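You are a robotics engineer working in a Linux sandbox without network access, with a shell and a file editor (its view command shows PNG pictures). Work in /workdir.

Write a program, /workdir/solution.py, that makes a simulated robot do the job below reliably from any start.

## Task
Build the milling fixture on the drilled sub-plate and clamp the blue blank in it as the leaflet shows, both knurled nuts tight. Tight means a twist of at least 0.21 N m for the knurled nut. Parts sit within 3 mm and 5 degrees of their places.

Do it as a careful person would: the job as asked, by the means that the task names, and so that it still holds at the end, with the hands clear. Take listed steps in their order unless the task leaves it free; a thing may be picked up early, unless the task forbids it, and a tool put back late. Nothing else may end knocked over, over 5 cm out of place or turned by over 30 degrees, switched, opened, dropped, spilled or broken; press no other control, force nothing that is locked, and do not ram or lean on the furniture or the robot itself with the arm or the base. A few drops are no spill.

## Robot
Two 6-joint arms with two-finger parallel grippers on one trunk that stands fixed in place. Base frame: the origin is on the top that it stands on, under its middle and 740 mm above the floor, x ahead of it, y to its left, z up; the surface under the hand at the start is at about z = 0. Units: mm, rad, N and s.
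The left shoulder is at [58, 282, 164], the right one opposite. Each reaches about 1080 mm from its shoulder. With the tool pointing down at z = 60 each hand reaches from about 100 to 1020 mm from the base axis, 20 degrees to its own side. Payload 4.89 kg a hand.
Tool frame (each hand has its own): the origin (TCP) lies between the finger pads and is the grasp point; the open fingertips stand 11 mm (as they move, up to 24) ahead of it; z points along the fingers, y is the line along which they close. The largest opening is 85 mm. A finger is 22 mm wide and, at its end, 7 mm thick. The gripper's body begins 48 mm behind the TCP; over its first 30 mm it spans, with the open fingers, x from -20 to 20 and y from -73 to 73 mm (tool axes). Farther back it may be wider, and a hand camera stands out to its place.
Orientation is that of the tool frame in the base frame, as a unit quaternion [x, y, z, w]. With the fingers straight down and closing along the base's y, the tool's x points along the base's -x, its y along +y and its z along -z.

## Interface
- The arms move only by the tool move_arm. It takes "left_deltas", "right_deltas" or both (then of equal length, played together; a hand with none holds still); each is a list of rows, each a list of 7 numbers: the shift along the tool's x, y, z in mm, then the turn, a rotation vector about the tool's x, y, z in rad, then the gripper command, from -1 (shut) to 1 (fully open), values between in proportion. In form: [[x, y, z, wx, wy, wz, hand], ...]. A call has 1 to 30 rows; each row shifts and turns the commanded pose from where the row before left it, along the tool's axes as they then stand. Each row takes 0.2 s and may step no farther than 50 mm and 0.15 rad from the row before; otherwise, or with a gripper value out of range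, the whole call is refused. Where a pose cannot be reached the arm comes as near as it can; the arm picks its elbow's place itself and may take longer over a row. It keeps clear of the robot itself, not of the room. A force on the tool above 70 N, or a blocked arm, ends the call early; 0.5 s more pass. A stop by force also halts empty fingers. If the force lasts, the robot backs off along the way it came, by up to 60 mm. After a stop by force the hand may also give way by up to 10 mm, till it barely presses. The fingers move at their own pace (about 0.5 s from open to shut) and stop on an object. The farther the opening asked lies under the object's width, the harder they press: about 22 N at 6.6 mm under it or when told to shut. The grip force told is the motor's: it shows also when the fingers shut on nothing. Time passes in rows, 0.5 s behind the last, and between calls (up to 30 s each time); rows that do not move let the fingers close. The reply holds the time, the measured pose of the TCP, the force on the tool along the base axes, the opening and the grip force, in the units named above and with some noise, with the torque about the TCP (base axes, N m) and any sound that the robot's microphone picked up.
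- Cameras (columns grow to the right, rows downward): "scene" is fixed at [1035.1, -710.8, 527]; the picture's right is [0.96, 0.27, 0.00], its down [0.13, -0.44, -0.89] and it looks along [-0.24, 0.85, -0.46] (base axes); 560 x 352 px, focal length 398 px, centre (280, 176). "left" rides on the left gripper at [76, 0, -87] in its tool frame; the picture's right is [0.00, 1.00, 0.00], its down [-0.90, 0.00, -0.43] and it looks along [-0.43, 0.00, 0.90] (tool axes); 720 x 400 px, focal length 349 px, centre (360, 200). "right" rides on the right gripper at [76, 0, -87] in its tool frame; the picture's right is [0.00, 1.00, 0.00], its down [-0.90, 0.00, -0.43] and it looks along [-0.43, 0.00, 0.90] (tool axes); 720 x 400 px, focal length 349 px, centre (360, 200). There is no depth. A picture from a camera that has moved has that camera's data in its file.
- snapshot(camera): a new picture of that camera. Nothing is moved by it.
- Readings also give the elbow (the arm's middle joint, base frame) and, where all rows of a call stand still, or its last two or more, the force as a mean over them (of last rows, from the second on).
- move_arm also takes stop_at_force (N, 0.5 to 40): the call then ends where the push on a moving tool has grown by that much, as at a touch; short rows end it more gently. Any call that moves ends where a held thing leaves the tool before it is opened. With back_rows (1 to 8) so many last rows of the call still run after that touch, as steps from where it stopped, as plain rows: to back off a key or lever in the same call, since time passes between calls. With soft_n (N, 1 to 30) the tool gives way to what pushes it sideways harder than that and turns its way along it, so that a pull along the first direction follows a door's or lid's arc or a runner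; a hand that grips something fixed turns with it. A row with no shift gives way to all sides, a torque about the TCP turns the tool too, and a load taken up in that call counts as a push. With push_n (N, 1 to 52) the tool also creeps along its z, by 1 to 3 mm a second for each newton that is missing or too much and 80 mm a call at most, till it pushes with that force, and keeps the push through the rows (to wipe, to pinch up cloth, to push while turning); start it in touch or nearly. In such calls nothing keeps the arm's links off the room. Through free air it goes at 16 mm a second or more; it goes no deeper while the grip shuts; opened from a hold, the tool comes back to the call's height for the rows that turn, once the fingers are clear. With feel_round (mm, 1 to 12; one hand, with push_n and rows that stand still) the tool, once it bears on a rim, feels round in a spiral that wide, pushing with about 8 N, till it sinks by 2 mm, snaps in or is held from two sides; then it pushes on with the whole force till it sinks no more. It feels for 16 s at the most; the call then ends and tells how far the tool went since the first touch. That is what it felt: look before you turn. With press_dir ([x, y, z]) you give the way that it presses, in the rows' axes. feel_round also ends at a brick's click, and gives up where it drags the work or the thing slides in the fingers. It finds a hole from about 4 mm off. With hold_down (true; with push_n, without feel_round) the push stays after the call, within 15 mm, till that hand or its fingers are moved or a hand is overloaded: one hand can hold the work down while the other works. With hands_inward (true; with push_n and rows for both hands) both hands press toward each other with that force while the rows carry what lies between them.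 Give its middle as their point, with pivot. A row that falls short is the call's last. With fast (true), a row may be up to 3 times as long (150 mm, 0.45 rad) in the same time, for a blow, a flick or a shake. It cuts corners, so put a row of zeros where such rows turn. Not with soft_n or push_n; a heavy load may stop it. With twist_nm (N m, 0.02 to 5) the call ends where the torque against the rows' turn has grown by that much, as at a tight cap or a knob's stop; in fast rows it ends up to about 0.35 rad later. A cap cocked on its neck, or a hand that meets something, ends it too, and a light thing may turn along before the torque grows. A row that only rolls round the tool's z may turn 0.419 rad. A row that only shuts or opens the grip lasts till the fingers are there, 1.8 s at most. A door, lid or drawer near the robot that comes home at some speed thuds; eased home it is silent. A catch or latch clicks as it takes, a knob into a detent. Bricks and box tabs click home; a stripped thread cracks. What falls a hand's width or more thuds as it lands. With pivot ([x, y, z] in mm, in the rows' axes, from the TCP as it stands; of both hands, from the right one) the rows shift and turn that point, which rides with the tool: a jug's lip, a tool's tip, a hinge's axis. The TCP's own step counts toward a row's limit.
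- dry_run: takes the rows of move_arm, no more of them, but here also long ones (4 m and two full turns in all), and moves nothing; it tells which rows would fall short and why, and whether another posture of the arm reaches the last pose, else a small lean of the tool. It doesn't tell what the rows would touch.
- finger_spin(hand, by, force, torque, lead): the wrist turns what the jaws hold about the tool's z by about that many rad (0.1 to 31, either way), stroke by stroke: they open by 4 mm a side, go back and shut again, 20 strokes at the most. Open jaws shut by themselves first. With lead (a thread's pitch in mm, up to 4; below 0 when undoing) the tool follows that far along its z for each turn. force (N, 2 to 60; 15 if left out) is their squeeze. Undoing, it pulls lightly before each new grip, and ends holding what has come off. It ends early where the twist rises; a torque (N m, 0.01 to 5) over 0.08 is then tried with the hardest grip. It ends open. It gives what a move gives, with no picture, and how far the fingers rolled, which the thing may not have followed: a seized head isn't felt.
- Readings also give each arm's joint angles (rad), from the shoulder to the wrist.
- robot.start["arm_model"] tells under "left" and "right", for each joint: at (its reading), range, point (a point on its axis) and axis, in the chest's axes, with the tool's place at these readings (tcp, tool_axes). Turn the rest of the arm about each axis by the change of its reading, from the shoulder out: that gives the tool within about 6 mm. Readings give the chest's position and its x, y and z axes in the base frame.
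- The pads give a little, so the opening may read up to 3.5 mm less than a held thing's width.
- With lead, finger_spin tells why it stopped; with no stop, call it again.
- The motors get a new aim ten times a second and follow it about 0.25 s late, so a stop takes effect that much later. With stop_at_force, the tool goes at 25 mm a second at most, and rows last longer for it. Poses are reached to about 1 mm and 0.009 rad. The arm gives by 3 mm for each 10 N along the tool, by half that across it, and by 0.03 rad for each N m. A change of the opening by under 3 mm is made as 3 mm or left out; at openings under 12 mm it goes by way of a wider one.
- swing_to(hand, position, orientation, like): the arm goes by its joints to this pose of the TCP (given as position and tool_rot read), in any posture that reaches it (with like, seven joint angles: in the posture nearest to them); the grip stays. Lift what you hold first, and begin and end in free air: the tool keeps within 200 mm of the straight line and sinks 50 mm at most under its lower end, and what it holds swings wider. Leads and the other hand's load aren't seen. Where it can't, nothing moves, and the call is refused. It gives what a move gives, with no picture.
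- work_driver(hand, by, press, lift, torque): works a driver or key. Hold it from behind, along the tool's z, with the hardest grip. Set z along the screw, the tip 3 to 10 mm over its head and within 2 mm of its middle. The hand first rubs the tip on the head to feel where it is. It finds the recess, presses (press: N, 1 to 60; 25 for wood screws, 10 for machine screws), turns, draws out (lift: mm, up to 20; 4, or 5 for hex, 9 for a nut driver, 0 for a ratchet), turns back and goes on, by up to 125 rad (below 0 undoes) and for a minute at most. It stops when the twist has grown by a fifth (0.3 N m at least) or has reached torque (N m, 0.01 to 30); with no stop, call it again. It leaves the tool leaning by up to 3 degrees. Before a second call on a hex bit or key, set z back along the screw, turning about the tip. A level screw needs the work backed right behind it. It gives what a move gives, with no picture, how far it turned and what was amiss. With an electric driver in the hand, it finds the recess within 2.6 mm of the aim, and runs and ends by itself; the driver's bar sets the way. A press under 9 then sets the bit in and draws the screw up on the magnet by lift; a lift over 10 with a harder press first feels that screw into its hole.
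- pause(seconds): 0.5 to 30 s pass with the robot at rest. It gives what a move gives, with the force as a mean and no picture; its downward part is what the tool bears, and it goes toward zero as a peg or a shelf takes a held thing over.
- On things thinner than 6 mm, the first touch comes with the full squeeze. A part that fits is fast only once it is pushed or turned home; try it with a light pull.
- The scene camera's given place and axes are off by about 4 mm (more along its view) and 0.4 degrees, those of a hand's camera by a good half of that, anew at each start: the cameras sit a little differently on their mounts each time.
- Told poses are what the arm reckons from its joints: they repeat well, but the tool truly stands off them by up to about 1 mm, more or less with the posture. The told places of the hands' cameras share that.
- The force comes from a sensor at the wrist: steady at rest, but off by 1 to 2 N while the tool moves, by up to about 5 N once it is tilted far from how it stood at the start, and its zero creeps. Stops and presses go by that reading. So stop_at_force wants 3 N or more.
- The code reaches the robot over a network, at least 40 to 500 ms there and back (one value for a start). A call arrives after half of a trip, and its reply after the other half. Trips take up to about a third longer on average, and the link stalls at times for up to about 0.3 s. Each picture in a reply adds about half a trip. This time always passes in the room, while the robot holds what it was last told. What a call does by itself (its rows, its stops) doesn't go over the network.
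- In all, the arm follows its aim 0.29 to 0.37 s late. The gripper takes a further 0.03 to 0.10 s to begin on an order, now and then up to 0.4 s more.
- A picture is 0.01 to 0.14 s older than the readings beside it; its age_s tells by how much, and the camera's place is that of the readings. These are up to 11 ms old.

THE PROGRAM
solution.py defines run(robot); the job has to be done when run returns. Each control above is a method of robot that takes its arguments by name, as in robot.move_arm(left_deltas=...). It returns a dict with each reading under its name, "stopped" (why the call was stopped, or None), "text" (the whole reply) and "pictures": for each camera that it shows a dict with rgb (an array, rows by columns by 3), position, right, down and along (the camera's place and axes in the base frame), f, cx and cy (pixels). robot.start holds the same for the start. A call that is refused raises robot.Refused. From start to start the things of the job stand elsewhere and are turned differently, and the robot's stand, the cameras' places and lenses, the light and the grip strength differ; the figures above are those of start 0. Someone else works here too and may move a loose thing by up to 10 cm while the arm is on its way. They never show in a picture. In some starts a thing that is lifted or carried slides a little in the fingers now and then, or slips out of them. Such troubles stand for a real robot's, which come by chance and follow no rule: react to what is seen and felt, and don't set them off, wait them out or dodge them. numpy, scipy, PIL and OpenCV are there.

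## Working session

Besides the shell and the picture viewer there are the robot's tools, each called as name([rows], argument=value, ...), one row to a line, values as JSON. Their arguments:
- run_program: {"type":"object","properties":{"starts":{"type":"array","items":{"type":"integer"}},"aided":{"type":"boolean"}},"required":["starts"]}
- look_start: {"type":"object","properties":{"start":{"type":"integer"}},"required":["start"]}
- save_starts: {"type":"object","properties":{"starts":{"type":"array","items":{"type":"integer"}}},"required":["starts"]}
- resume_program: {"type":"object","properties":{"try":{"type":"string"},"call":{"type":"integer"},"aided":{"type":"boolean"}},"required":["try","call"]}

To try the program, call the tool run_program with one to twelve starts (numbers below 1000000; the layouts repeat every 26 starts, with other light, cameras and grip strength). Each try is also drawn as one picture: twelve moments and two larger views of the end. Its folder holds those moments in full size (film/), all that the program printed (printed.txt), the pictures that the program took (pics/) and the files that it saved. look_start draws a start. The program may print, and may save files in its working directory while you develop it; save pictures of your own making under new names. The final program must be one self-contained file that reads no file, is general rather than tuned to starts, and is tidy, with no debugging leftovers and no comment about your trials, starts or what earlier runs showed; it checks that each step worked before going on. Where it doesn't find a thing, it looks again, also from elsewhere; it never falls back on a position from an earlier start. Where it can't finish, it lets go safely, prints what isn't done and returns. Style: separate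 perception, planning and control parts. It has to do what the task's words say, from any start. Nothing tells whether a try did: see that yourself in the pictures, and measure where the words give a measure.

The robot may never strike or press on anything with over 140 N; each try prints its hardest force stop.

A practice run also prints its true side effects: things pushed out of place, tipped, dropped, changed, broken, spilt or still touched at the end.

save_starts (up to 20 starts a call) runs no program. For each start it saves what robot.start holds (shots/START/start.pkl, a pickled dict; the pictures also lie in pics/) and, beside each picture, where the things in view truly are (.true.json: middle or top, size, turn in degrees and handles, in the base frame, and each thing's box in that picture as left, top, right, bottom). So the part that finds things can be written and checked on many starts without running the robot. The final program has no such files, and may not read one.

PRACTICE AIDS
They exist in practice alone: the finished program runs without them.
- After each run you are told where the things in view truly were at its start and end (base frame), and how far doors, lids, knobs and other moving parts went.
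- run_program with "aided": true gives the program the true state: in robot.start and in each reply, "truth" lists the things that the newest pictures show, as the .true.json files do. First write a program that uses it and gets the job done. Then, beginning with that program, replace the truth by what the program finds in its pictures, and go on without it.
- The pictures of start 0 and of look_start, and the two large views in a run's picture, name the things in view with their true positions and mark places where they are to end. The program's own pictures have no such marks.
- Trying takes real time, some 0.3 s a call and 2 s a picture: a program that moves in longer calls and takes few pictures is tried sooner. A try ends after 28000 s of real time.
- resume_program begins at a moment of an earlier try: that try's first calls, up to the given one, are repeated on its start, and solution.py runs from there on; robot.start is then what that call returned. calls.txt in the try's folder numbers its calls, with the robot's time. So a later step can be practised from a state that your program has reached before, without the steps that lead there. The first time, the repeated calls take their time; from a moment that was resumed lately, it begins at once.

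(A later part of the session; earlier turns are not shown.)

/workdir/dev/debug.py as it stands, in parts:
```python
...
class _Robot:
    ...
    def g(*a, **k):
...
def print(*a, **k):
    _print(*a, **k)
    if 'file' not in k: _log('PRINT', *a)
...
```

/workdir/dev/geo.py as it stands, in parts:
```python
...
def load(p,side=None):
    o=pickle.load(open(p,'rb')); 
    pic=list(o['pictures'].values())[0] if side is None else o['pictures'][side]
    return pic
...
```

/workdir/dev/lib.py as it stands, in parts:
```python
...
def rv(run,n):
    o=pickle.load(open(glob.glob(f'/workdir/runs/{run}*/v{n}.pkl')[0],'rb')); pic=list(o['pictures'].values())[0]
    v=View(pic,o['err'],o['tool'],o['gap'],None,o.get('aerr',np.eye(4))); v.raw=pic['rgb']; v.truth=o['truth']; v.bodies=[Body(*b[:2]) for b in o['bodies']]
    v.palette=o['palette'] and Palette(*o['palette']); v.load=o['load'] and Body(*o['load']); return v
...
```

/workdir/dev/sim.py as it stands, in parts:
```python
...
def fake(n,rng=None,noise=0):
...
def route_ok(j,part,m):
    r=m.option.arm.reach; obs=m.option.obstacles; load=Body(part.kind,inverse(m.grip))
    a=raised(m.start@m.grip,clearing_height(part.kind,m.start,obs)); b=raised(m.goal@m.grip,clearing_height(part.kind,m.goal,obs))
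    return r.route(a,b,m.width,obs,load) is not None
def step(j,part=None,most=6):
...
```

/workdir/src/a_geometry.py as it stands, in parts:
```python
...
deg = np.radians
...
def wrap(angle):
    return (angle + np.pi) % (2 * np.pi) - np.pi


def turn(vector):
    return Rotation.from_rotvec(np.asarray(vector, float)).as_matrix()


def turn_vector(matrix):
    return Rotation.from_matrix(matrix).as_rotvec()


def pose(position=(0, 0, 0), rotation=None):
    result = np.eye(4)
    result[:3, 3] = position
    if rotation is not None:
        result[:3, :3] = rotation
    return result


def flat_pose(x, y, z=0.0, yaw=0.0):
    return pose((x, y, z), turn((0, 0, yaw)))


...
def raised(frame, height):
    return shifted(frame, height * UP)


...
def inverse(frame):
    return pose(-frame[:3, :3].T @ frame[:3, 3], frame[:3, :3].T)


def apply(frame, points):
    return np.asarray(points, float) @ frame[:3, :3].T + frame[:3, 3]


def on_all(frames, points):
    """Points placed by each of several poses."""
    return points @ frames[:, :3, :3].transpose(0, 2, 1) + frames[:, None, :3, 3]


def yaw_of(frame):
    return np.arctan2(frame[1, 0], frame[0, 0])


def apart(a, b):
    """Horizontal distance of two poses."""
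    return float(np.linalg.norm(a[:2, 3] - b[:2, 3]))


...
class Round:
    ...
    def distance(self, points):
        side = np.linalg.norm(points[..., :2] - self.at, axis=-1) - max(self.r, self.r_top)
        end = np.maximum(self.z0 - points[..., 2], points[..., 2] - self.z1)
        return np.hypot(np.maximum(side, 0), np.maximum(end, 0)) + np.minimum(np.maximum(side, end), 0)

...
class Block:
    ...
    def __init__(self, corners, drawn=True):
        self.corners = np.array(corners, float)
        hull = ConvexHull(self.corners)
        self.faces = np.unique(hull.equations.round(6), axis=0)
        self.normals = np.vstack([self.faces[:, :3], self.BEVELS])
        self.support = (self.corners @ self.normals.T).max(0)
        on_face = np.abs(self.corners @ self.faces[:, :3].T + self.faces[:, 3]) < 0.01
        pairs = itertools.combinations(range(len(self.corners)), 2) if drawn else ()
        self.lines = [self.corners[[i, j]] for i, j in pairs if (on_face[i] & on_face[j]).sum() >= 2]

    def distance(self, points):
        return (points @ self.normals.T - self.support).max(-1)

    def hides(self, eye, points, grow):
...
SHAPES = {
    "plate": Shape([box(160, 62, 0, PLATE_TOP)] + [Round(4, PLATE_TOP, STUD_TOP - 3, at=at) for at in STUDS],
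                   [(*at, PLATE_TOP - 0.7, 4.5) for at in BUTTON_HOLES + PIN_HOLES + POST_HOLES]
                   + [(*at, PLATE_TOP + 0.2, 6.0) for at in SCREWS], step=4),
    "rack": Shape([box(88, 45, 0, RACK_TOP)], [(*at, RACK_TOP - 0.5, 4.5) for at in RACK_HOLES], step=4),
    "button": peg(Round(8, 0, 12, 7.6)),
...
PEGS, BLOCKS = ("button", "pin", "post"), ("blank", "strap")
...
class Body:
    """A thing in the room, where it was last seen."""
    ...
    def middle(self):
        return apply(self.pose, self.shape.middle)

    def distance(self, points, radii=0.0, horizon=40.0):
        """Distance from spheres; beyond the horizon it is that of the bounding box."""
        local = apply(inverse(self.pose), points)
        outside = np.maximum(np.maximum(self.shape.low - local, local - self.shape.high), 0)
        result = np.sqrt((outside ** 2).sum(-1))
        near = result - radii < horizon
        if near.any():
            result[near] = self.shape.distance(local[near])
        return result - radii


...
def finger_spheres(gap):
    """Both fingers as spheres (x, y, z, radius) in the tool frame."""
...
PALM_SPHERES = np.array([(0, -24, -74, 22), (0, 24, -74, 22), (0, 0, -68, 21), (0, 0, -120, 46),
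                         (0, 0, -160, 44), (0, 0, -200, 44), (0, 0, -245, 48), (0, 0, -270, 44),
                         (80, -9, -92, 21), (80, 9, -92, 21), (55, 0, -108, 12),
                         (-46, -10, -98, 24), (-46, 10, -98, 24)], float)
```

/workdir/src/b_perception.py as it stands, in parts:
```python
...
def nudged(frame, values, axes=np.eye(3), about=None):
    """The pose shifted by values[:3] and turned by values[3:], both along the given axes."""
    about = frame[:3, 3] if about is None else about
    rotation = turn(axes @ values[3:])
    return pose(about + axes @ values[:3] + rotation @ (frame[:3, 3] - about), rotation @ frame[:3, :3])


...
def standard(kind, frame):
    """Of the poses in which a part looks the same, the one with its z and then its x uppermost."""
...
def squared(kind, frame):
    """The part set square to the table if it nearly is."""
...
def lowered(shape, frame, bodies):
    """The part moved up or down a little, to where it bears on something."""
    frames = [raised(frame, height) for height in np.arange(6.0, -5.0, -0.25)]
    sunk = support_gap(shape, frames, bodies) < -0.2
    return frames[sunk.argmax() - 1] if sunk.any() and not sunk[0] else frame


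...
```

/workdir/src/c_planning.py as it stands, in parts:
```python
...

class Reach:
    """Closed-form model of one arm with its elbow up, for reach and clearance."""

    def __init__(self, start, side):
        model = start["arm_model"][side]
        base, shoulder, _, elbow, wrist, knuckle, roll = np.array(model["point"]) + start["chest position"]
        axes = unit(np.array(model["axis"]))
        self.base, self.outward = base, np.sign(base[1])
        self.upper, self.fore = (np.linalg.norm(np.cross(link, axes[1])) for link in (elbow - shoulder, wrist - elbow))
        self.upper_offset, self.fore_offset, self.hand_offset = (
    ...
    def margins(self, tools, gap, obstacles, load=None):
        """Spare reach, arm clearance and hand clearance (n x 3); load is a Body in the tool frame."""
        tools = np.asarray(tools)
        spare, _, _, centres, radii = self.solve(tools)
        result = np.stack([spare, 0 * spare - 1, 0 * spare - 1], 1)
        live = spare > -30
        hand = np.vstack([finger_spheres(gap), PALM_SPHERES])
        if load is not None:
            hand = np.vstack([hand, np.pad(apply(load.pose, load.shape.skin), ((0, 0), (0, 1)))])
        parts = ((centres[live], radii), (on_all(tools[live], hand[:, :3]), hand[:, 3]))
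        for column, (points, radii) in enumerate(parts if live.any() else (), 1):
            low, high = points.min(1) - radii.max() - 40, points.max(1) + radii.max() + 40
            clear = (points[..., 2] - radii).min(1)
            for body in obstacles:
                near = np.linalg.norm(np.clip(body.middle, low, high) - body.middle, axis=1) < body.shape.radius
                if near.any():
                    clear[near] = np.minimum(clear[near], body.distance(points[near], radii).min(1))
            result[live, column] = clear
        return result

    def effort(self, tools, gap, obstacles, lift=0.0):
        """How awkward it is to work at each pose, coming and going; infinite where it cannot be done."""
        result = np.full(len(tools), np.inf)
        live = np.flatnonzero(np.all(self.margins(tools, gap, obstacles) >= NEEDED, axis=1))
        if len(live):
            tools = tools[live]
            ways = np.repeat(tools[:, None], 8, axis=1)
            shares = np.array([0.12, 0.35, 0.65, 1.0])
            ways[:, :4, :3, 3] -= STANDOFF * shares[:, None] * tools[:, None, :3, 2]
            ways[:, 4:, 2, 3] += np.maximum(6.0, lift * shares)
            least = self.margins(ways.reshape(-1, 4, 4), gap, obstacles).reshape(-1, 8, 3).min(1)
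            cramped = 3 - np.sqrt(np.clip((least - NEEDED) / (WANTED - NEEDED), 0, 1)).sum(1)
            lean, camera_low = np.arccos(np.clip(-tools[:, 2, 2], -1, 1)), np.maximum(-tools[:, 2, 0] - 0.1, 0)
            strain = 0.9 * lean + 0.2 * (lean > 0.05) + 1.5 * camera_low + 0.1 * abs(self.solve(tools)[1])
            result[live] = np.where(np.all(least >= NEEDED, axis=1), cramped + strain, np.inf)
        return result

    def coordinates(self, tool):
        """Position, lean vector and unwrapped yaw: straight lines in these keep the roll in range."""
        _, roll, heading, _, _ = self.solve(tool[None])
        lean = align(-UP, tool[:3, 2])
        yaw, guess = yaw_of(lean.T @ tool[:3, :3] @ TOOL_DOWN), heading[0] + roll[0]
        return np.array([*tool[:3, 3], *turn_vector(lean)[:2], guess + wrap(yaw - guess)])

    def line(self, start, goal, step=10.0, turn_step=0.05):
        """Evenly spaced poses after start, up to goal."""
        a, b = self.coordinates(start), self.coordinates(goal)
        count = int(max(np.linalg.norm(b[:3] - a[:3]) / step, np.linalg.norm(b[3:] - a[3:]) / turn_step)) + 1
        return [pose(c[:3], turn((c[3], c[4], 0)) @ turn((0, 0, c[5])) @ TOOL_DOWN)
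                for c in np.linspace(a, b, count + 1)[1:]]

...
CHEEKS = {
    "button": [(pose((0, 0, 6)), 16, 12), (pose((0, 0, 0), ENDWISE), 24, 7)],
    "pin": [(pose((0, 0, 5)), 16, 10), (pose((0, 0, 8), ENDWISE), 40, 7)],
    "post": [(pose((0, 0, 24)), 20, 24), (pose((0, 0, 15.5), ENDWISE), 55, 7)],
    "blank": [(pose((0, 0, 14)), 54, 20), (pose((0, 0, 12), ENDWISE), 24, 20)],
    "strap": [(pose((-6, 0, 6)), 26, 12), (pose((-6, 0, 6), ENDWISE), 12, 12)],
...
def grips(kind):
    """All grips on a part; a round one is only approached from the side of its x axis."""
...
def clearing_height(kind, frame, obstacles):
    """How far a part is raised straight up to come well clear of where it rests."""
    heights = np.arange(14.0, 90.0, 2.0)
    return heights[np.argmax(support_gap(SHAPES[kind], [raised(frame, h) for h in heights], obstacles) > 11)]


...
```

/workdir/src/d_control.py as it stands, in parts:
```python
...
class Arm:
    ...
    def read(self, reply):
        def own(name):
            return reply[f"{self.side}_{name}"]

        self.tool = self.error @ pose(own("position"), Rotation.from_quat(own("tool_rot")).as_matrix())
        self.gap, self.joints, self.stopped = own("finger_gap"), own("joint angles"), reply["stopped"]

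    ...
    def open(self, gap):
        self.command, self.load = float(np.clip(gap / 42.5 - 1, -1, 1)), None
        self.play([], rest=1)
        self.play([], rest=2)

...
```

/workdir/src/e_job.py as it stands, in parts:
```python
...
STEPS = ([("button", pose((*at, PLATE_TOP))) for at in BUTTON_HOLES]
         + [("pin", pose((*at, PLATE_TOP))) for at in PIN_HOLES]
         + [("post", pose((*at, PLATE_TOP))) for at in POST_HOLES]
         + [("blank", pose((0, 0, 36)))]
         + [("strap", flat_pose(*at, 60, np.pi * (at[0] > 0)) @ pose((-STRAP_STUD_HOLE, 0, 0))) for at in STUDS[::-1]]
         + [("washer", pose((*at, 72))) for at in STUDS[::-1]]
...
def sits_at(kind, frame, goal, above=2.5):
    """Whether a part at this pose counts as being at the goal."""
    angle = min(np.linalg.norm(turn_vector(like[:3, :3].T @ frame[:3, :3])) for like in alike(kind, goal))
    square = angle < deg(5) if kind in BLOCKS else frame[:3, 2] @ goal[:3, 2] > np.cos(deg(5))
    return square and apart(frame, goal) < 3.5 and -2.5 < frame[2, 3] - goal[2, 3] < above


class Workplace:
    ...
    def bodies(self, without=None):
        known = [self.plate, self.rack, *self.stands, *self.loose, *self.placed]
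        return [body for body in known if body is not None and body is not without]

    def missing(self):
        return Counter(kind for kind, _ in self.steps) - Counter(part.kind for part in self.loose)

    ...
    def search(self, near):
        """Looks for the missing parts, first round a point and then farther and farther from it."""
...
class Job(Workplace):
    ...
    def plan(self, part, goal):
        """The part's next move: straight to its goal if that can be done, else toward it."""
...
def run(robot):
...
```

View /workdir/start0/pics/000_scene.png

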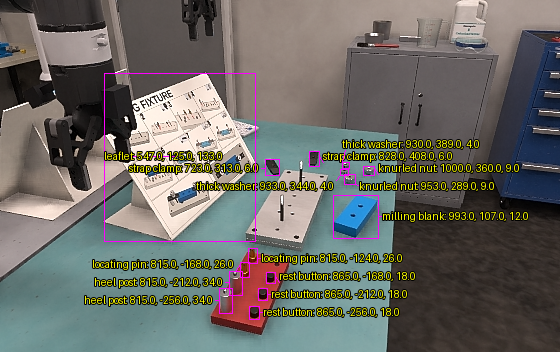

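```bash
cd /workdir && cp -r src src_v2a && cat > dev/cases.py <<'E'
exec(open('/workdir/dev/sim.py').read().split("if __name__")[0])
import re
def from_run(run,n=None):
    n=n or max(int(re.search(r'v(\d+)\.pkl',f).group(1)) for f in glob.glob(f'/workdir/runs/{run}/v*.pkl'))
    v=rv(run,n); j=fake(int(run.split('start')[1])); homes=list(j.stands.values())
    j.plate,j.rack=v.bodies[:2]; st=[b for b in v.bodies if b.kind=='stand']
    j.stands={b:min(homes,key=lambda h:abs(h[0,3]-b.pose[0,3])) for b in st}
    rest=[b for b in v.bodies[2:] if b.kind!='stand']; j.placed=[]; j.steps=list(STEPS)
    while j.steps:
        k,p=j.steps[0]; c=[b for b in rest if b.kind==k and sits_at(k,b.pose,j.plate.pose@p)]
        if not c: break
        j.placed.append(c[0]); rest.remove(c[0]); j.steps.pop(0)
    j.loose=rest; return j
E
cat > /tmp/a.py <<'E'
exec(open('/workdir/dev/cases.py').read())
for r in (83,84,86,88,90):
    j=from_run(f'024_start{r}'); print(r,j.steps[0][0],dict(j.missing()),[(b.kind,b.middle.round().tolist(),round(np.degrees(yaw_of(b.pose)))) for b in j.loose+list(j.stands) if b.kind in (j.steps[0][0],'stand')])
E
python3 /tmp/a.py; for r in 83 84 86 88 90; do W=260 dev/ev 024_start$r | tail -3; done; for r in 80 81; do W=200 dev/lg 024_start$r | grep -B12 -m1 "no clear way" | grep -E "plan|grasp|no clear"; done
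```

```text
83 blank {} [('blank', [941.0, 136.0, 12.0], 100), ('stand', [576.0, 21.0, 132.0], -12), ('stand', [212.0, 108.0, 132.0], -179)]
84 blank {} [('blank', [933.0, 33.0, 12.0], 95), ('stand', [516.0, 18.0, 133.0], -8), ('stand', [213.0, 108.0, 132.0], -180)]
86 button {'button': 1} [('stand', [580.0, 211.0, 132.0], -6), ('stand', [210.0, 105.0, 132.0], 180)]
88 blank {'blank': 1} [('stand', [625.0, 85.0, 132.0], -4), ('stand', [221.0, 121.0, 133.0], -180)]
90 blank {} [('blank', [862.0, 109.0, 48.0], 90), ('stand', [549.0, 132.0, 132.0], -4), ('stand', [213.0, 109.0, 132.0], 180)]
307 id([941.2 135.9 0. ]y99.8 0.72) v48 blank mid[941.2 135.9 12. ]T [942, 135, 12.0] y99.0 t0 22.0s
321 PRINT Setback: a blank could not be put in its place.
361 PRINT Not done: still to be fitted are blank, strap, strap, washer, washer, nut, nut.
344 id([933. 32.9 -0.2]y95.4 0.76) v51 blank mid[933. 32.9 11.8]T [933, 31, 12.0] y95.0 t0 17.9s
359 PRINT Setback: a blank could not be put in its place.
397 PRINT Not done: still to be fitted are blank, strap, strap, washer, washer, nut, nut.
125 id([758.1 64.2 12. ]y35.8t180.0 0.74) v26 button mid[758.1 64.2 11.5]T [759, 65, 12.0] y55.0 t180 5.3s
140 PRINT Setback: a button could not be put in its place.
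142 PRINT Not done: still to be fitted are button, pin, pin, post, post, blank, strap, strap, washer, washer, nut, nut.
324 id([936.7 -9.5 26.9]y73.2t90.0 0.63) v48 blank mid[925.2 -6. 26.9]T [926, -6, 27.0] y73.0 t90 20.4s
338 PRINT Setback: a blank could not be put in its place.
340 PRINT Not done: still to be fitted are blank, strap, strap, washer, washer, nut, nut.
409 id([855.1 109.5 38.1]y90.2t34.4 0.67) v66 blank mid[861.9 109.5 48. ]T [863, 109, 49.0] y90.0 t35 21.3s
423 PRINT Setback: a blank could not be put in its place.
461 PRINT Not done: still to be fitted are blank, strap, strap, washer, washer, nut, nut.
[291 532] plan => (M(left c11.7 w20 lean -53>-52 tip[-7.5 0. 18.2] to [835.6 240.1 24. ]y75.2 slide2) False) 8.0s
[328 612] > grasp post[815.3 -209.9 18. ]y89.9 M(left c11.7 w20 lean -53>-52 tip[-7.5 0. 18.2] to [835.6 240.1 24. ]y75.2 slide2)
[341 635] !! put no clear way for the left arm
[171 347] plan => (M(left c11.6 w20 lean -53>-52 tip[-7.5 0. 18.2] to [835.1 238.3 24. ]y75.1 slide2) False) 7.1s
[208 434] > grasp post[815. -211.4 18. ]y90.0 M(left c11.6 w20 lean -53>-52 tip[-7.5 0. 18.2] to [835.1 238.3 24. ]y75.1 slide2)
[221 457] !! put no clear way for the left arm
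```

```bash
cd /workdir && cat > /tmp/a.py <<'E'
exec(open('/workdir/dev/cases.py').read())
j=fake(81)
for _ in range(5): print(step(j))
part=min((b for b in j.loose if b.kind=='post'),key=lambda b:-b.pose[1,3]); goal=j.plate.pose@j.steps[0][1]
m,_=j.plan(part,goal); print(fm(m),route_ok(j,part,m))
r=m.option.arm.reach; obs=m.option.obstacles; load=Body(part.kind,inverse(m.grip))
a=raised(m.start@m.grip,clearing_height(part.kind,m.start,obs)); b=raised(m.goal@m.grip,clearing_height(part.kind,m.goal,obs))
print(r.coordinates(a),r.coordinates(b)); print(r.margins([a,b],m.width,obs,load))
for h in (0,40,85,170,300):
    L=r.line(raised(a,h),raised(b,h)); print(h,r.margins(L,m.width,obs,load).min(0))
print([(s.middle,) for s in obs if s.kind=='stand'])
E
time python3 /tmp/a.py;  W=200 dev/lg 024_start81 | grep -B42 -m1 "no clear way" | grep -E "find_stand|slide_once|locate|no clear"
```

```text
button: r c7.5 w16 -45>-45 [835, 168, 24]t0 2s
button: r c6.1 w16 -15>-15 [851, 52, 24]t0 1s
button: r c6.1 w16 -15>-15 [819, 52, 24]t0 1s
pin: r c7.3 w16 -30>-30 [835, 134, 24]t0 2s
pin: r c6.4 w16 -23>-23 [835, 86, 24]t0 1s
l c11.7 w20 -53>-53 [835, 238, 24]t0 S2 True
[ 818.05 -200.63   75.03   -0.89    0.24    1.31] [838.05 249.37  81.03  -0.89   0.24   1.31]
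[[  7.29  11.03  13.  ]
 [ 78.64 169.21  13.  ]]
0 [ 11.6    8.91 -10.91]
40 [ 8.19  6.23 -3.36]
85 [ 2.03  7.58 32.17]
170 [-16.14   4.64  44.89]
300 [-59.28  -1.    -1.  ]
[(array([574.95, -95.31, 132.5 ]),), (array([213. , -95. , 132.5]),)]
[96 184] locate v21 button [851.4 52.3 24. ]y-119.9 => ([851.4 52.2 24. ]y-119.9 0.77) TRUTH [851.0, 52.0, 24.0] y121.0 t0 z[12.0, 36.0] 
[99 190] locate v22 button [865.4 -255.6 18. ]y-45.0 => ([865.6 -255.9 18. ]y-45.0 0.85) TRUTH [865.0, -256.0, 18.0] y-180.0 t0 z[6.0, 30.0] 
[119 230] locate v24 button [819.4 52.3 24. ]y-179.9 => ([819.3 52.5 24. ]y-179.9 0.77) TRUTH [819.0, 52.0, 24.0] y45.0 t0 z[12.0, 36.0] 
[123 242] locate v25 pin [814.9 -123.2 18. ]y-60.0 => ([814.9 -123.2 18. ]y-60.0 0.73) TRUTH [815.0, -124.0, 26.0] y-180.0 t0 z[6.0, 46.0] 
[145 294] locate v27 pin [835.3 134.3 24. ]y-119.9 => ([835.9 134.9 24. ]y-119.9 0.79) TRUTH [835.0, 134.0, 32.0] y122.0 t0 z[12.0, 52.0] 
[149 306] locate v28 pin [814.7 -167.3 18. ]y75.0 => ([815.5 -167.6 18. ]y75.0 0.70) TRUTH [815.0, -168.0, 26.0] y-180.0 t0 z[6.0, 46.0] 
[171 347] locate v30 pin [835.3 86.3 24. ]y-119.9 => ([835.3 86.8 24. ]y-119.9 0.80) TRUTH [835.0, 86.0, 32.0] y-16.0 t0 z[12.0, 52.0] 
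[171 347] > slide_once stand[573.6 4.9 -0. ]y-17.7 [573.6 -95. -0. ]y-17.7
[190 396] > slide_once stand[212.4 107.2 -0. ]y-179.9 [212.4 -95. -0. ]y-179.9
[212 442] locate v33 post [815. -211.4 18. ]y75.0 => ([815.5 -211.2 18. ]y75.0 0.59) TRUTH [815.0, -212.0, 34.0] y-180.0 t0 z[6.0, 61.0] 
[221 457] !! put no clear way for the left arm
real	0m14.462s
user	0m21.781s
sys	0m1.398s
```

```bash
cd /workdir && cat > /tmp/a.py <<'E'
exec(open('/workdir/dev/cases.py').read())
import cProfile,pstats
for k in CHEEKS: t=time.time(); g=grips(k); print(k,len(g.tools),g.plain.sum(),round(time.time()-t,1))
j=fake(8); part=[b for b in j.loose if b.kind=='button'][0]
part.pose=standard('button',pose((740,-60,12),turn((np.pi,0,0)))); goal=j.plate.pose@j.steps[0][1]
p=cProfile.Profile(); p.enable(); m,_=j.plan(part,goal); p.disable(); print(m and fm(m))
pstats.Stats(p).sort_stats('cumtime').print_stats(14)
E
export OMP_NUM_THREADS=1 OPENBLAS_NUM_THREADS=1; time python3 /tmp/a.py | cut -c1-150
```

```text
button 488 124 0.6
pin 444 118 0.7
post 512 112 0.6
blank 516 146 0.6
strap 812 216 0.6
washer 180 50 0.3
nut 242 62 0.3
r c20.6 w16 -52>38 [745, -120, 8]t90
         3891295 function calls in 108.487 seconds

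   Ordered by: cumulative time
   List reduced from 139 to 14 due to restriction <14>

   ncalls  tottime  percall  cumtime  percall filename:lineno(function)
        1    0.000    0.000  108.487  108.487 /workdir/src/e_job.py:417(plan)
        4    0.017    0.004  108.455   27.114 /workdir/src/c_planning.py:272(plan_move)
      154    0.004    0.000  108.436    0.704 /workdir/src/c_planning.py:277(costs)
      891    0.007    0.000  108.424    0.122 /workdir/src/c_planning.py:279(<genexpr>)
      737    0.275    0.000  108.417    0.147 /workdir/src/c_planning.py:237(costs)
     1390    0.250    0.000  103.705    0.075 /workdir/src/c_planning.py:82(effort)
     2185    3.382    0.002  102.657    0.047 /workdir/src/c_planning.py:62(margins)
    39905   17.368    0.000   89.080    0.002 /workdir/src/a_geometry.py:272(distance)
    11411    0.139    0.000   50.826    0.004 /workdir/src/a_geometry.py:200(distance)
    17460   33.735    0.002   45.264    0.003 /workdir/src/a_geometry.py:151(distance)
   357792   31.287    0.000   31.287    0.000 {method 'reduce' of 'numpy.ufunc' objects}
    29718    0.081    0.000   14.539    0.000 {method 'max' of 'numpy.ndarray' objects}
    49640    0.100    0.000   10.435    0.000 {method 'sum' of 'numpy.ndarray' objects}


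real	1m53.007s
user	1m39.988s
sys	0m12.871s
```

```bash
cd /workdir && cat > /tmp/b.py <<'E'
exec(open('/workdir/dev/lib.py').read())
b=SHAPES['stand'].solids[0]; print(len(b.normals))
for n in (2000,30000):
  P=np.random.rand(n,3)*200
  def T(f):
    t=time.time()
    for _ in range(10): f()
    return round((time.time()-t)*100,2)
  N32=np.hstack([b.normals,-b.support[:,None]]).astype(np.float32)
  print(n,T(lambda:b.distance(P)),T(lambda:(b.normals@P.T-b.support[:,None]).max(0)),T(lambda:(N32@np.vstack([P.T,np.ones(n)]).astype(np.float32)).max(0)))
  s=SHAPES['stand']; h=(s.high-s.low)/2
  def o1():
    o=np.maximum(np.maximum(s.low-P,P-s.high),0); return np.sqrt((o**2).sum(-1))
  def o2():
    o=np.maximum(abs(P-s.middle)-h,0); return np.sqrt(np.einsum('...i,...i',o,o))
  F=flat_pose(3,4,5,1)
  def o3():
    l=F[:3,:3].T@P.T; l-= s.middle[:,None]; o=np.maximum(abs(l)-h[:,None],0); return np.sqrt((o*o).sum(0))
  print(T(lambda:apply(F,P)),T(o1),T(o2),T(o3))
E
export OMP_NUM_THREADS=1 OPENBLAS_NUM_THREADS=1; python3 /tmp/b.py
```

```text
104
2000 1.46 1.18 0.69
0.03 0.07 0.04 0.03
30000 27.24 11.8 3.09
0.53 1.37 0.9 0.43
```

```bash
cd /workdir && python3 - <<'E'
import re
p='src/a_geometry.py'; s=open(p).read()
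s=s.replace('''        self.normals = np.vstack([self.faces[:, :3], self.BEVELS])
        self.support = (self.corners @ self.normals.T).max(0)
''','''        normals = np.vstack([self.faces[:, :3], self.BEVELS])
        self.planes = np.column_stack([normals, -(self.corners @ normals.T).max(0)]).astype(np.float32)
''')
s=s.replace('''        return (points @ self.normals.T - self.support).max(-1)
''','''        return (self.planes @ np.vstack([points.T, np.ones(len(points))]).astype(np.float32)).max(0)
''')
s=s.replace('''        outside = np.maximum(np.maximum(self.shape.low - local, local - self.shape.high), 0)
        result = np.sqrt((outside ** 2).sum(-1))
''','''        outside = np.maximum(abs(local - self.shape.middle) - (self.shape.high - self.shape.middle), 0)
        result = np.sqrt(np.einsum("...i,...i", outside, outside))
''')
open(p,'w').write(s)
E
cat > dev/mc.py <<'E'
# Monte-Carlo of dropped parts: mc.py seed0 count [kinds]
exec(open('/workdir/dev/cases.py').read())
LAY=[0,1,2,3,4,5,6,7,8,9,10,12]
def gaps(shape,frames,bodies):
    pts=on_all(frames,shape.skin); g=pts[...,2].min(1)
    for b in bodies:
        g=np.minimum(g,b.distance(pts,horizon=10.).min(1))
        sk=apply(b.pose,b.shape.skin); sk=sk[np.linalg.norm(sk[:,:2]-frames[0,:2,3],axis=1)<shape.radius*1.5+10]
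        if len(sk):
            loc=(sk[None]-frames[:,None,:3,3])@frames[:,:3,:3]; g=np.minimum(g,shape.distance(loc.reshape(-1,3)).reshape(len(frames),-1).min(1))
    return g
COM=dict(button=(0,0,3.6),pin=(0,0,7),post=(0,0,17),blank=(0,0,12),strap=(-3,0,6),washer=(0,0,4),nut=(0,0,10.5))
def settle(kind,frame,bodies,rng):
    shape=SHAPES[kind]; com=np.array(COM[kind],float); xy0=apply(frame,com)[:2]
    bodies=[b for b in bodies if b.distance(np.array([[*xy0,20.]]),horizon=200.)[0]<shape.radius+70]
    def land(F,n):
        for _ in range(n):
            g=gaps(shape,F,bodies); F[:,2,3]-=np.where(g<0,2*g,g)
        return F,gaps(shape,F,bodies)
    frame=land(frame[None].copy(),30)[0][0]; best=1e9
    for it in range(46):
        s=0.93**it; V=rng.normal(0,1,(30,6))*[3,3,0,.12,.12,.04]*s*rng.choice([.2,1],(30,6)); V[0]=0
        F,g=land(np.array([raised(nudged(frame,v,about=apply(frame,com)),2*s) for v in V]),4)
        c=on_all(F,com[None])[:,0]; e=c[:,2]+0.45*np.linalg.norm(c[:,:2]-apply(frame,com)[:2],axis=1)+99*(g<-.3)
        frame=F[e.argmin()]
    return standard(kind,frame)
def scenario(seed,kinds=None):
    rng=np.random.default_rng(seed); j=fake(LAY[seed%12]); ks=[i for i,(k,_) in enumerate(STEPS) if not kinds or k in kinds]; k=ks[rng.integers(len(ks))]
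    for i in range(k+1):
        kind,place=j.steps[0]; goal=j.plate.pose@place; part=min((b for b in j.loose if b.kind==kind),key=lambda b:apart(b.pose,goal))
        if i<k: part.pose=goal; j.loose.remove(part); j.placed.append(part); j.steps.pop(0)
    src=part.pose if kind!='blank' else flat_pose(rng.uniform(900,950),rng.uniform(0,280),0,np.pi/2+rng.normal(0,.3))
    while True:
        a=rng.uniform(); xy=src[:2,3]*(1-a)+goal[:2,3]*a+rng.normal(0,12 if kind in BLOCKS else 30,2)
        R=turn((0,0,yaw_of(src)+a*wrap(yaw_of(goal)-yaw_of(src))+rng.normal(0,.2)))@turn(rng.normal(0,.15,3))
        if kind in PEGS or rng.uniform()<(.1 if kind=='blank' else .3): R=Rotation.random(random_state=rng).as_matrix()
        part.pose=settle(kind,pose((*xy,190),R),j.bodies(part),rng)
        sq=squared(kind,part.pose)
        if np.linalg.norm(turn_vector(sq[:3,:3].T@part.pose[:3,:3]))<deg(3): part.pose=lowered(part.shape,sq,j.bodies(part))
        if not(kind in PEGS and part.pose[2,2]>.9) and not (kind in('pin','post') and part.pose[2,2]<-.9) and part.middle[0]>690-60*(kind=='strap'): return j,part
def desc(part): return f"{part.kind} {part.middle.round().astype(int).tolist()} y{np.degrees(yaw_of(part.pose)):.0f} up{part.pose[2,:3].round(2).tolist()}"
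if __name__=='__main__' and sys.argv[0].endswith('mc.py'):
    seeds=range(int(sys.argv[1]),int(sys.argv[1])+int(sys.argv[2])) if ',' not in sys.argv[1] else map(int,filter(None,sys.argv[1].split(',')))
    for seed in seeds:
        j,part=scenario(seed,sys.argv[3:]); print(seed,desc(part),'::',step(j,part).split(': ')[1],flush=True)
E
export OMP_NUM_THREADS=1 OPENBLAS_NUM_THREADS=1; time python3 /tmp/a.py | grep -E "^r |^l |seconds|geometry|planning" | cut -c1-150;  cat > /tmp/b.py <<'E'
exec(open('/workdir/dev/mc.py').read().split("if __name__=='__main__' and sys.argv[0].endswith('mc")[0])
for s in range(14):
    t=time.time(); j,p=scenario(s,['blank','strap'] if s<8 else None); print(desc(p),round(time.time()-t,1))
E
python3 /tmp/b.py
```

```text
r c20.6 w16 -52>38 [745, -120, 8]t90
         4405100 function calls in 76.970 seconds
        4    0.047    0.012   76.936   19.234 /workdir/src/c_planning.py:272(plan_move)
      154    0.004    0.000   76.887    0.499 /workdir/src/c_planning.py:277(costs)
      891    0.006    0.000   76.875    0.086 /workdir/src/c_planning.py:279(<genexpr>)
      737    0.295    0.000   76.869    0.104 /workdir/src/c_planning.py:237(costs)
     1390    0.254    0.000   72.750    0.052 /workdir/src/c_planning.py:82(effort)
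     2185    4.083    0.002   71.650    0.033 /workdir/src/c_planning.py:62(margins)
    39905   17.209    0.000   55.558    0.001 /workdir/src/a_geometry.py:272(distance)
    11411    0.141    0.000   20.776    0.002 /workdir/src/a_geometry.py:200(distance)
    17460   10.319    0.001   14.954    0.001 /workdir/src/a_geometry.py:151(distance)
   179505   11.590    0.000   11.660    0.000 /workdir/src/a_geometry.py:74(apply)
strap [838, 353, 6] y-81 up[0.0, -0.0, 1.0] 0.1
strap [819, -9, 61] y113 up[-0.55, -0.39, 0.74] 0.8
strap [814, 304, 17] y-120 up[0.2, -0.18, -0.96] 0.3
strap [814, 365, 6] y-93 up[-0.0, 0.0, 1.0] 0.1
strap [851, 299, 20] y-94 up[0.34, 0.0, 0.94] 0.4
strap [815, 258, 37] y67 up[0.0, -1.0, -0.0] 0.5
strap [738, 251, 6] y95 up[0.0, -0.0, 1.0] 0.6
strap [812, 212, 50] y-85 up[0.49, -0.0, 0.87] 0.8
washer [799, 12, 28] y51 up[0.0, 0.0, 1.0] 0.4
post [754, -54, 10] y86 up[1.0, 0.0, -0.0] 0.2
washer [884, 251, 28] y141 up[0.0, 0.0, 1.0] 0.3
button [895, -97, 8] y-90 up[1.0, -0.0, 0.0] 0.2
strap [836, 40, 85] y88 up[-0.45, 0.0, 0.9] 0.8
nut [861, 75, 69] y117 up[0.0, 0.0, 1.0] 0.9
real	1m20.600s
user	1m15.648s
sys	0m4.716s
```

```bash
cd /workdir && python3 - <<'E'
p='src/c_planning.py'; s=open(p).read()
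old=s[s.index("        result = np.stack([spare, 0 * spare - 1"):s.index("    def effort(")]
new='''        live = spare > -30
        fingers = finger_spheres(gap)
        if load is not None:
            fingers = np.vstack([fingers, np.pad(apply(load.pose, load.shape.skin), ((0, 0), (0, 1)))])
        result = np.stack([spare, 0 * spare - 1, 0 * spare - 1], 1)
        if live.any():
            result[live, 1] = clearance(centres[live], radii, obstacles, 32.0)
            result[live, 2] = np.min([clearance(on_all(tools[live], spheres[:, :3]), spheres[:, 3], obstacles, horizon)
                                      for spheres, horizon in ((PALM_SPHERES, 27.0), (fingers, 11.0))], axis=0)
        return result

'''
s=s.replace(old,new)
s=s.replace('''class Reach:
''','''def clearance(points, radii, obstacles, horizon):
    """For each row of spheres, the room to the table and to those obstacles that are within the horizon."""
    middles = points.mean(1)
    spans = points - middles[:, None]
    extents = (np.sqrt(np.einsum("...i,...i", spans, spans)) + radii).max(1)
    clear = (points[..., 2] - radii).min(1)
    for body in obstacles:
        near = body.distance(middles, extents, -np.inf) < horizon
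        if near.any():
            clear[near] = np.minimum(clear[near], body.distance(points[near], radii, horizon).min(1))
    return clear


class Reach:
''',1)
open(p,'w').write(s)
E
export OMP_NUM_THREADS=1 OPENBLAS_NUM_THREADS=1; time python3 /tmp/a.py | grep -E "^r |^l |seconds|geometry|planning" | cut -c1-150
```

```text
r c20.6 w16 -52>38 [745, -120, 8]t90
         5636812 function calls in 32.673 seconds
        4    0.079    0.020   32.656    8.164 /workdir/src/c_planning.py:280(plan_move)
      154    0.002    0.000   32.575    0.212 /workdir/src/c_planning.py:285(costs)
      891    0.004    0.000   32.567    0.037 /workdir/src/c_planning.py:287(<genexpr>)
      737    0.155    0.000   32.563    0.044 /workdir/src/c_planning.py:245(costs)
     1390    0.114    0.000   30.121    0.022 /workdir/src/c_planning.py:90(effort)
     2185    0.179    0.000   29.524    0.014 /workdir/src/c_planning.py:75(margins)
     6129    2.184    0.000   26.911    0.004 /workdir/src/c_planning.py:22(clearance)
   158240    8.360    0.000   23.672    0.000 /workdir/src/a_geometry.py:272(distance)
    11086    0.054    0.000    6.147    0.001 /workdir/src/a_geometry.py:200(distance)
   158916    4.992    0.000    5.025    0.000 /workdir/src/a_geometry.py:74(apply)
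    19232    2.857    0.000    4.227    0.000 /workdir/src/a_geometry.py:151(distance)
real	0m34.929s
user	0m33.117s
sys	0m1.801s
```

```bash
cd /workdir && python3 - <<'E'
p='src/c_planning.py'; s=open(p).read()
s=s.replace('''            result[live, 1] = clearance(centres[live], radii, obstacles, 32.0)
            result[live, 2] = np.min([clearance(on_all(tools[live], spheres[:, :3]), spheres[:, 3], obstacles, horizon)
                                      for spheres, horizon in ((PALM_SPHERES, 27.0), (fingers, 11.0))], axis=0)
''','''            result[live, 1] = clearance(centres[live], radii, obstacles)
            result[live, 2] = np.min([clearance(on_all(tools[live], spheres[:, :3]), spheres[:, 3], obstacles)
                                      for spheres in (PALM_SPHERES, fingers)], axis=0)
''')
s=s.replace("def clearance(points, radii, obstacles, horizon):","def clearance(points, radii, obstacles, horizon=30.0):")
open(p,'w').write(s)
E
export OMP_NUM_THREADS=1 OPENBLAS_NUM_THREADS=1; time python3 /tmp/a.py | grep -E "^r |^l |seconds" | cut -c1-150; (timeout 500 python3 dev/mc.py 0 40 blank > /tmp/m1.txt &  timeout 500 python3 dev/mc.py 100 40 strap > /tmp/m2.txt; wait); cat /tmp/m1.txt /tmp/m2.txt | sed 's/ c[0-9.]* / /g; s/, /,/g' | cut -c1-170
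```

```text
r c20.6 w16 -52>38 [745, -120, 8]t90
         5752986 function calls in 39.856 seconds
0 blank [926,82,23] y91 up[0.0,0.45,0.89] :: NONE
1 blank [861,122,50] y90 up[0.0,0.61,0.79] :: NONE
2 blank [931,103,23] y86 up[-0.03,0.38,0.92] :: NONE
3 blank [860,87,53] y97 up[0.06,0.53,0.84] :: NONE
4 blank [930,139,25] y103 up[0.07,0.32,0.94] :: l w54 -51>-53 [665,440,0]t0 S1 2s | l w54 0>0 [835,110,36]t0 1s
5 blank [932,195,17] y92 up[0.06,-0.03,1.0] :: NONE
6 blank [879,105,39] y98 up[-0.0,-0.12,0.99] :: l w54 7>0 [835,110,36]t0 S1 0s
7 blank [910,207,31] y79 up[-0.1,0.46,0.88] :: NONE
8 blank [829,145,82] y94 up[0.27,-0.24,0.93] :: l w54 -22>0 [835,110,36]t0 1s
9 blank [878,98,43] y80 up[-0.07,0.21,0.98] :: r w54 -42>-45 [745,-380,0]t0 2s | r w54 -30>-30 [835,110,36]t0 1s
10 blank [936,67,12] y85 up[0.0,-0.0,1.0] :: NONE
11 blank [902,133,34] y98 up[0.04,0.29,0.95] :: l w54 -38>-38 [835,110,36]t0 S2 1s
12 blank [925,223,30] y-159 up[0.22,-0.08,0.97] :: l w54 -11>-23 [835,110,36]t0 S1 2s
13 blank [931,208,27] y122 up[0.14,0.22,0.97] :: l w54 -25>-30 [835,110,36]t0 S1 1s
14 blank [858,116,53] y85 up[-0.04,0.6,0.8] :: NONE
15 blank [934,216,25] y86 up[0.12,-0.18,0.98] :: NONE
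16 blank [917,110,27] y96 up[0.05,0.47,0.88] :: NONE
17 blank [880,70,64] y74 up[-0.43,0.25,0.87] :: r w54 -36>30 [957,-360,72]t90 5s | r w54 52>-38 [835,110,36]t0 1s
18 blank [940,209,25] y114 up[0.1,0.23,0.97] :: l w54 -34>-38 [835,110,36]t0 S1 1s
19 blank [925,233,24] y97 up[0.0,0.51,0.86] :: NONE
20 blank [883,110,36] y97 up[0.0,-0.0,1.0] :: l w54 -0>0 [835,110,36]t0 S1 0s
21 blank [928,154,28] y61 up[-0.14,0.24,0.96] :: NONE
22 blank [885,72,40] y88 up[-0.01,0.3,0.95] :: NONE
23 blank [936,148,12] y98 up[-0.0,-0.0,1.0] :: NONE
24 blank [871,110,49] y78 up[-0.06,0.47,0.88] :: r w54 -54>-53 [725,-360,0]t0 7s | r w54 -30>-30 [835,110,36]t0 1s
25 blank [884,64,36] y111 up[-0.0,0.0,1.0] :: NONE
26 blank [884,91,36] y100 up[0.0,-0.0,1.0] :: NONE
27 blank [920,91,24] y90 up[-0.0,0.52,0.86] :: NONE
28 blank [940,256,17] y78 up[0.07,0.02,1.0] :: NONE
29 blank [887,133,36] y90 up[-0.0,-0.0,1.0] :: l w54 0>0 [835,110,36]t0 S1 1s
30 blank [879,145,36] y86 up[-0.0,0.0,1.0] :: NONE
31 blank [898,70,36] y97 up[-0.0,0.0,1.0] :: l w54 -15>-15 [835,110,36]t0 S1 1s
32 blank [882,119,36] y101 up[0.0,0.0,1.0] :: l w54 -0>0 [835,110,36]t0 S1 0s
33 blank [883,160,36] y101 up[0.0,0.0,1.0] :: l w54 -0>0 [835,110,36]t0 S1 1s
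34 blank [878,156,36] y100 up[0.0,-0.0,1.0] :: l w54 -23>-23 [835,110,36]t0 S1 1s
35 blank [869,112,49] y85 up[-0.0,0.53,0.85] :: NONE
36 blank [893,110,36] y100 up[0.0,-0.0,1.0] :: l w54 -8>-8 [835,110,36]t0 S1 0s
37 blank [874,140,48] y71 up[-0.19,0.2,0.96] :: r w54 -36>-45 [745,-380,0]t0 2s | r w54 -30>-30 [835,110,36]t0 1s
38 blank [882,105,40] y108 up[0.07,0.21,0.98] :: l w54 -22>-23 [835,110,36]t0 S1 0s
39 blank [884,143,36] y102 up[0.0,0.0,1.0] :: NONE
100 strap [836,275,37] y-74 up[0.78,-0.0,0.63] :: l w26 -36>15 [835,207,60]t0 0s
101 strap [837,279,25] y-153 up[0.32,0.51,0.8] :: NONE
102 strap [809,147,66] y27 up[0.14,-0.07,0.99] :: r w26 23>15 [835,13,60]t0 0s
103 strap [683,300,6] y-72 up[0.0,-0.0,1.0] :: l w26 0>0 [835,207,60]t0 1s
104 strap [799,251,30] y-99 up[-0.0,-0.0,1.0] :: l w26 -45>-45 [835,207,60]t0 S1 0s
105 strap [859,12,52] y100 up[0.52,-0.01,0.85] :: NONE
106 strap [764,373,6] y-95 up[0.0,0.0,1.0] :: l w26 -0>0 [835,207,60]t0 0s
107 strap [802,249,37] y-147 up[0.0,1.0,-0.0] :: NONE
108 strap [818,108,66] y43 up[-0.0,-0.0,1.0] :: r w26 15>15 [835,13,60]t0 1s
109 strap [807,225,30] y-80 up[-0.0,0.0,1.0] :: DRAG 0 l w40 -0>-0 [727,225,24]t0 5s | l w26 -0>0 [835,207,60]t0 1s
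110 strap [840,303,14] y22 up[-0.0,-0.96,-0.27] :: NONE
111 strap [753,310,43] y-65 up[1.0,-0.0,-0.0] :: l w26 38>-53 [835,13,60]t0 S1 1s
112 strap [815,67,66] y104 up[0.0,0.0,1.0] :: r w26 -23>-23 [835,13,60]t0 0s
113 strap [827,286,23] y-133 up[0.33,-0.27,-0.9] :: l w26 23>-53 [662,405,43]t90 S1 30s | l w26 -52>38 [835,13,60]t0 S1 0s
114 strap [746,329,6] y-45 up[-0.0,0.0,1.0] :: l w26 -23>-23 [835,13,60]t0 1s
115 strap [737,267,6] y28 up[-0.0,-0.0,1.0] :: l w26 0>0 [835,207,60]t0 1s
116 strap [854,25,57] y100 up[0.63,-0.08,0.77] :: NONE
117 strap [736,309,13] y-160 up[0.0,-1.0,-0.0] :: l w12 45>-45 [660,417,43]t90 S1 42s | l w26 -52>38 [835,13,60]t0 S1 0s
118 strap [838,-29,69] y109 up[0.6,-0.02,0.8] :: r w26 -37>0 [835,13,60]t0 0s
119 strap [809,118,66] y133 up[0.0,-0.0,1.0] :: l w26 -22>-23 [835,13,60]t0 0s
120 strap [729,289,6] y-20 up[-0.0,0.0,1.0] :: l w26 -23>-23 [835,13,60]t0 0s
121 strap [761,177,23] y-63 up[0.28,0.46,0.84] :: l w26 -33>-38 [835,13,60]t0 S1 1s
122 strap [820,369,6] y-101 up[0.0,-0.0,1.0] :: l w26 -0>0 [835,207,60]t0 1s
123 strap [756,370,6] y-52 up[-0.0,0.0,1.0] :: l w26 -23>-23 [835,13,60]t0 1s
124 strap [812,233,36] y-82 up[-0.0,0.54,0.84] :: NONE
125 strap [830,183,66] y161 up[-0.02,0.06,1.0] :: DRAG 0 l w40 -0>-0 [690,183,60]t4 S1 5s | l w26 4>0 [835,13,60]t0 S1 0s
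126 strap [820,66,66] y105 up[0.0,0.0,1.0] :: r w26 -22>-23 [835,13,60]t0 0s
127 strap [679,305,6] y-74 up[-0.0,0.0,-1.0] :: l w26 38>-53 [665,454,43]t90 S1 28s | l w26 -52>38 [835,207,60]t0 S1 0s
128 strap [778,297,21] y-73 up[0.32,-0.09,0.94] :: l w26 -20>0 [835,207,60]t0 0s
129 strap [827,347,6] y-84 up[-0.0,-0.0,1.0] :: l w26 -0>0 [835,207,60]t0 1s
130 strap [750,374,6] y-101 up[-0.0,0.0,1.0] :: l w26 0>0 [835,207,60]t0 1s
131 strap [805,168,66] y-180 up[-0.0,-0.0,1.0] :: l w26 0>0 [835,13,60]t0 S1 1s
132 strap [804,244,30] y-85 up[0.0,-0.0,1.0] :: DRAG 0 l w40 -0>-0 [724,244,24]t0 3s | l w26 0>0 [835,207,60]t0 1s
133 strap [755,284,6] y-109 up[-0.0,-0.0,1.0] :: l w26 0>0 [835,207,60]t0 1s
134 strap [831,293,13] y172 up[0.0,1.0,-0.0] :: NONE
135 strap [758,266,24] y2 up[0.42,-0.01,0.91] :: l w26 -5>-30 [835,13,60]t0 0s
136 strap [844,376,6] y86 up[-0.0,0.0,-1.0] :: l w26 38>-53 [725,326,43]t90 S1 45s | l w26 -52>38 [835,207,60]t0 0s
137 strap [819,272,30] y68 up[0.0,0.0,-1.0] :: NONE
138 strap [810,229,53] y-150 up[-0.7,-0.0,-0.72] :: NONE
139 strap [767,126,26] y133 up[-0.41,-0.37,0.84] :: l w26 -24>-38 [725,320,0]t0 5s | l w26 -23>-23 [835,13,60]t0 1s
real	0m42.236s
user	0m39.906s
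sys	0m2.301s
```

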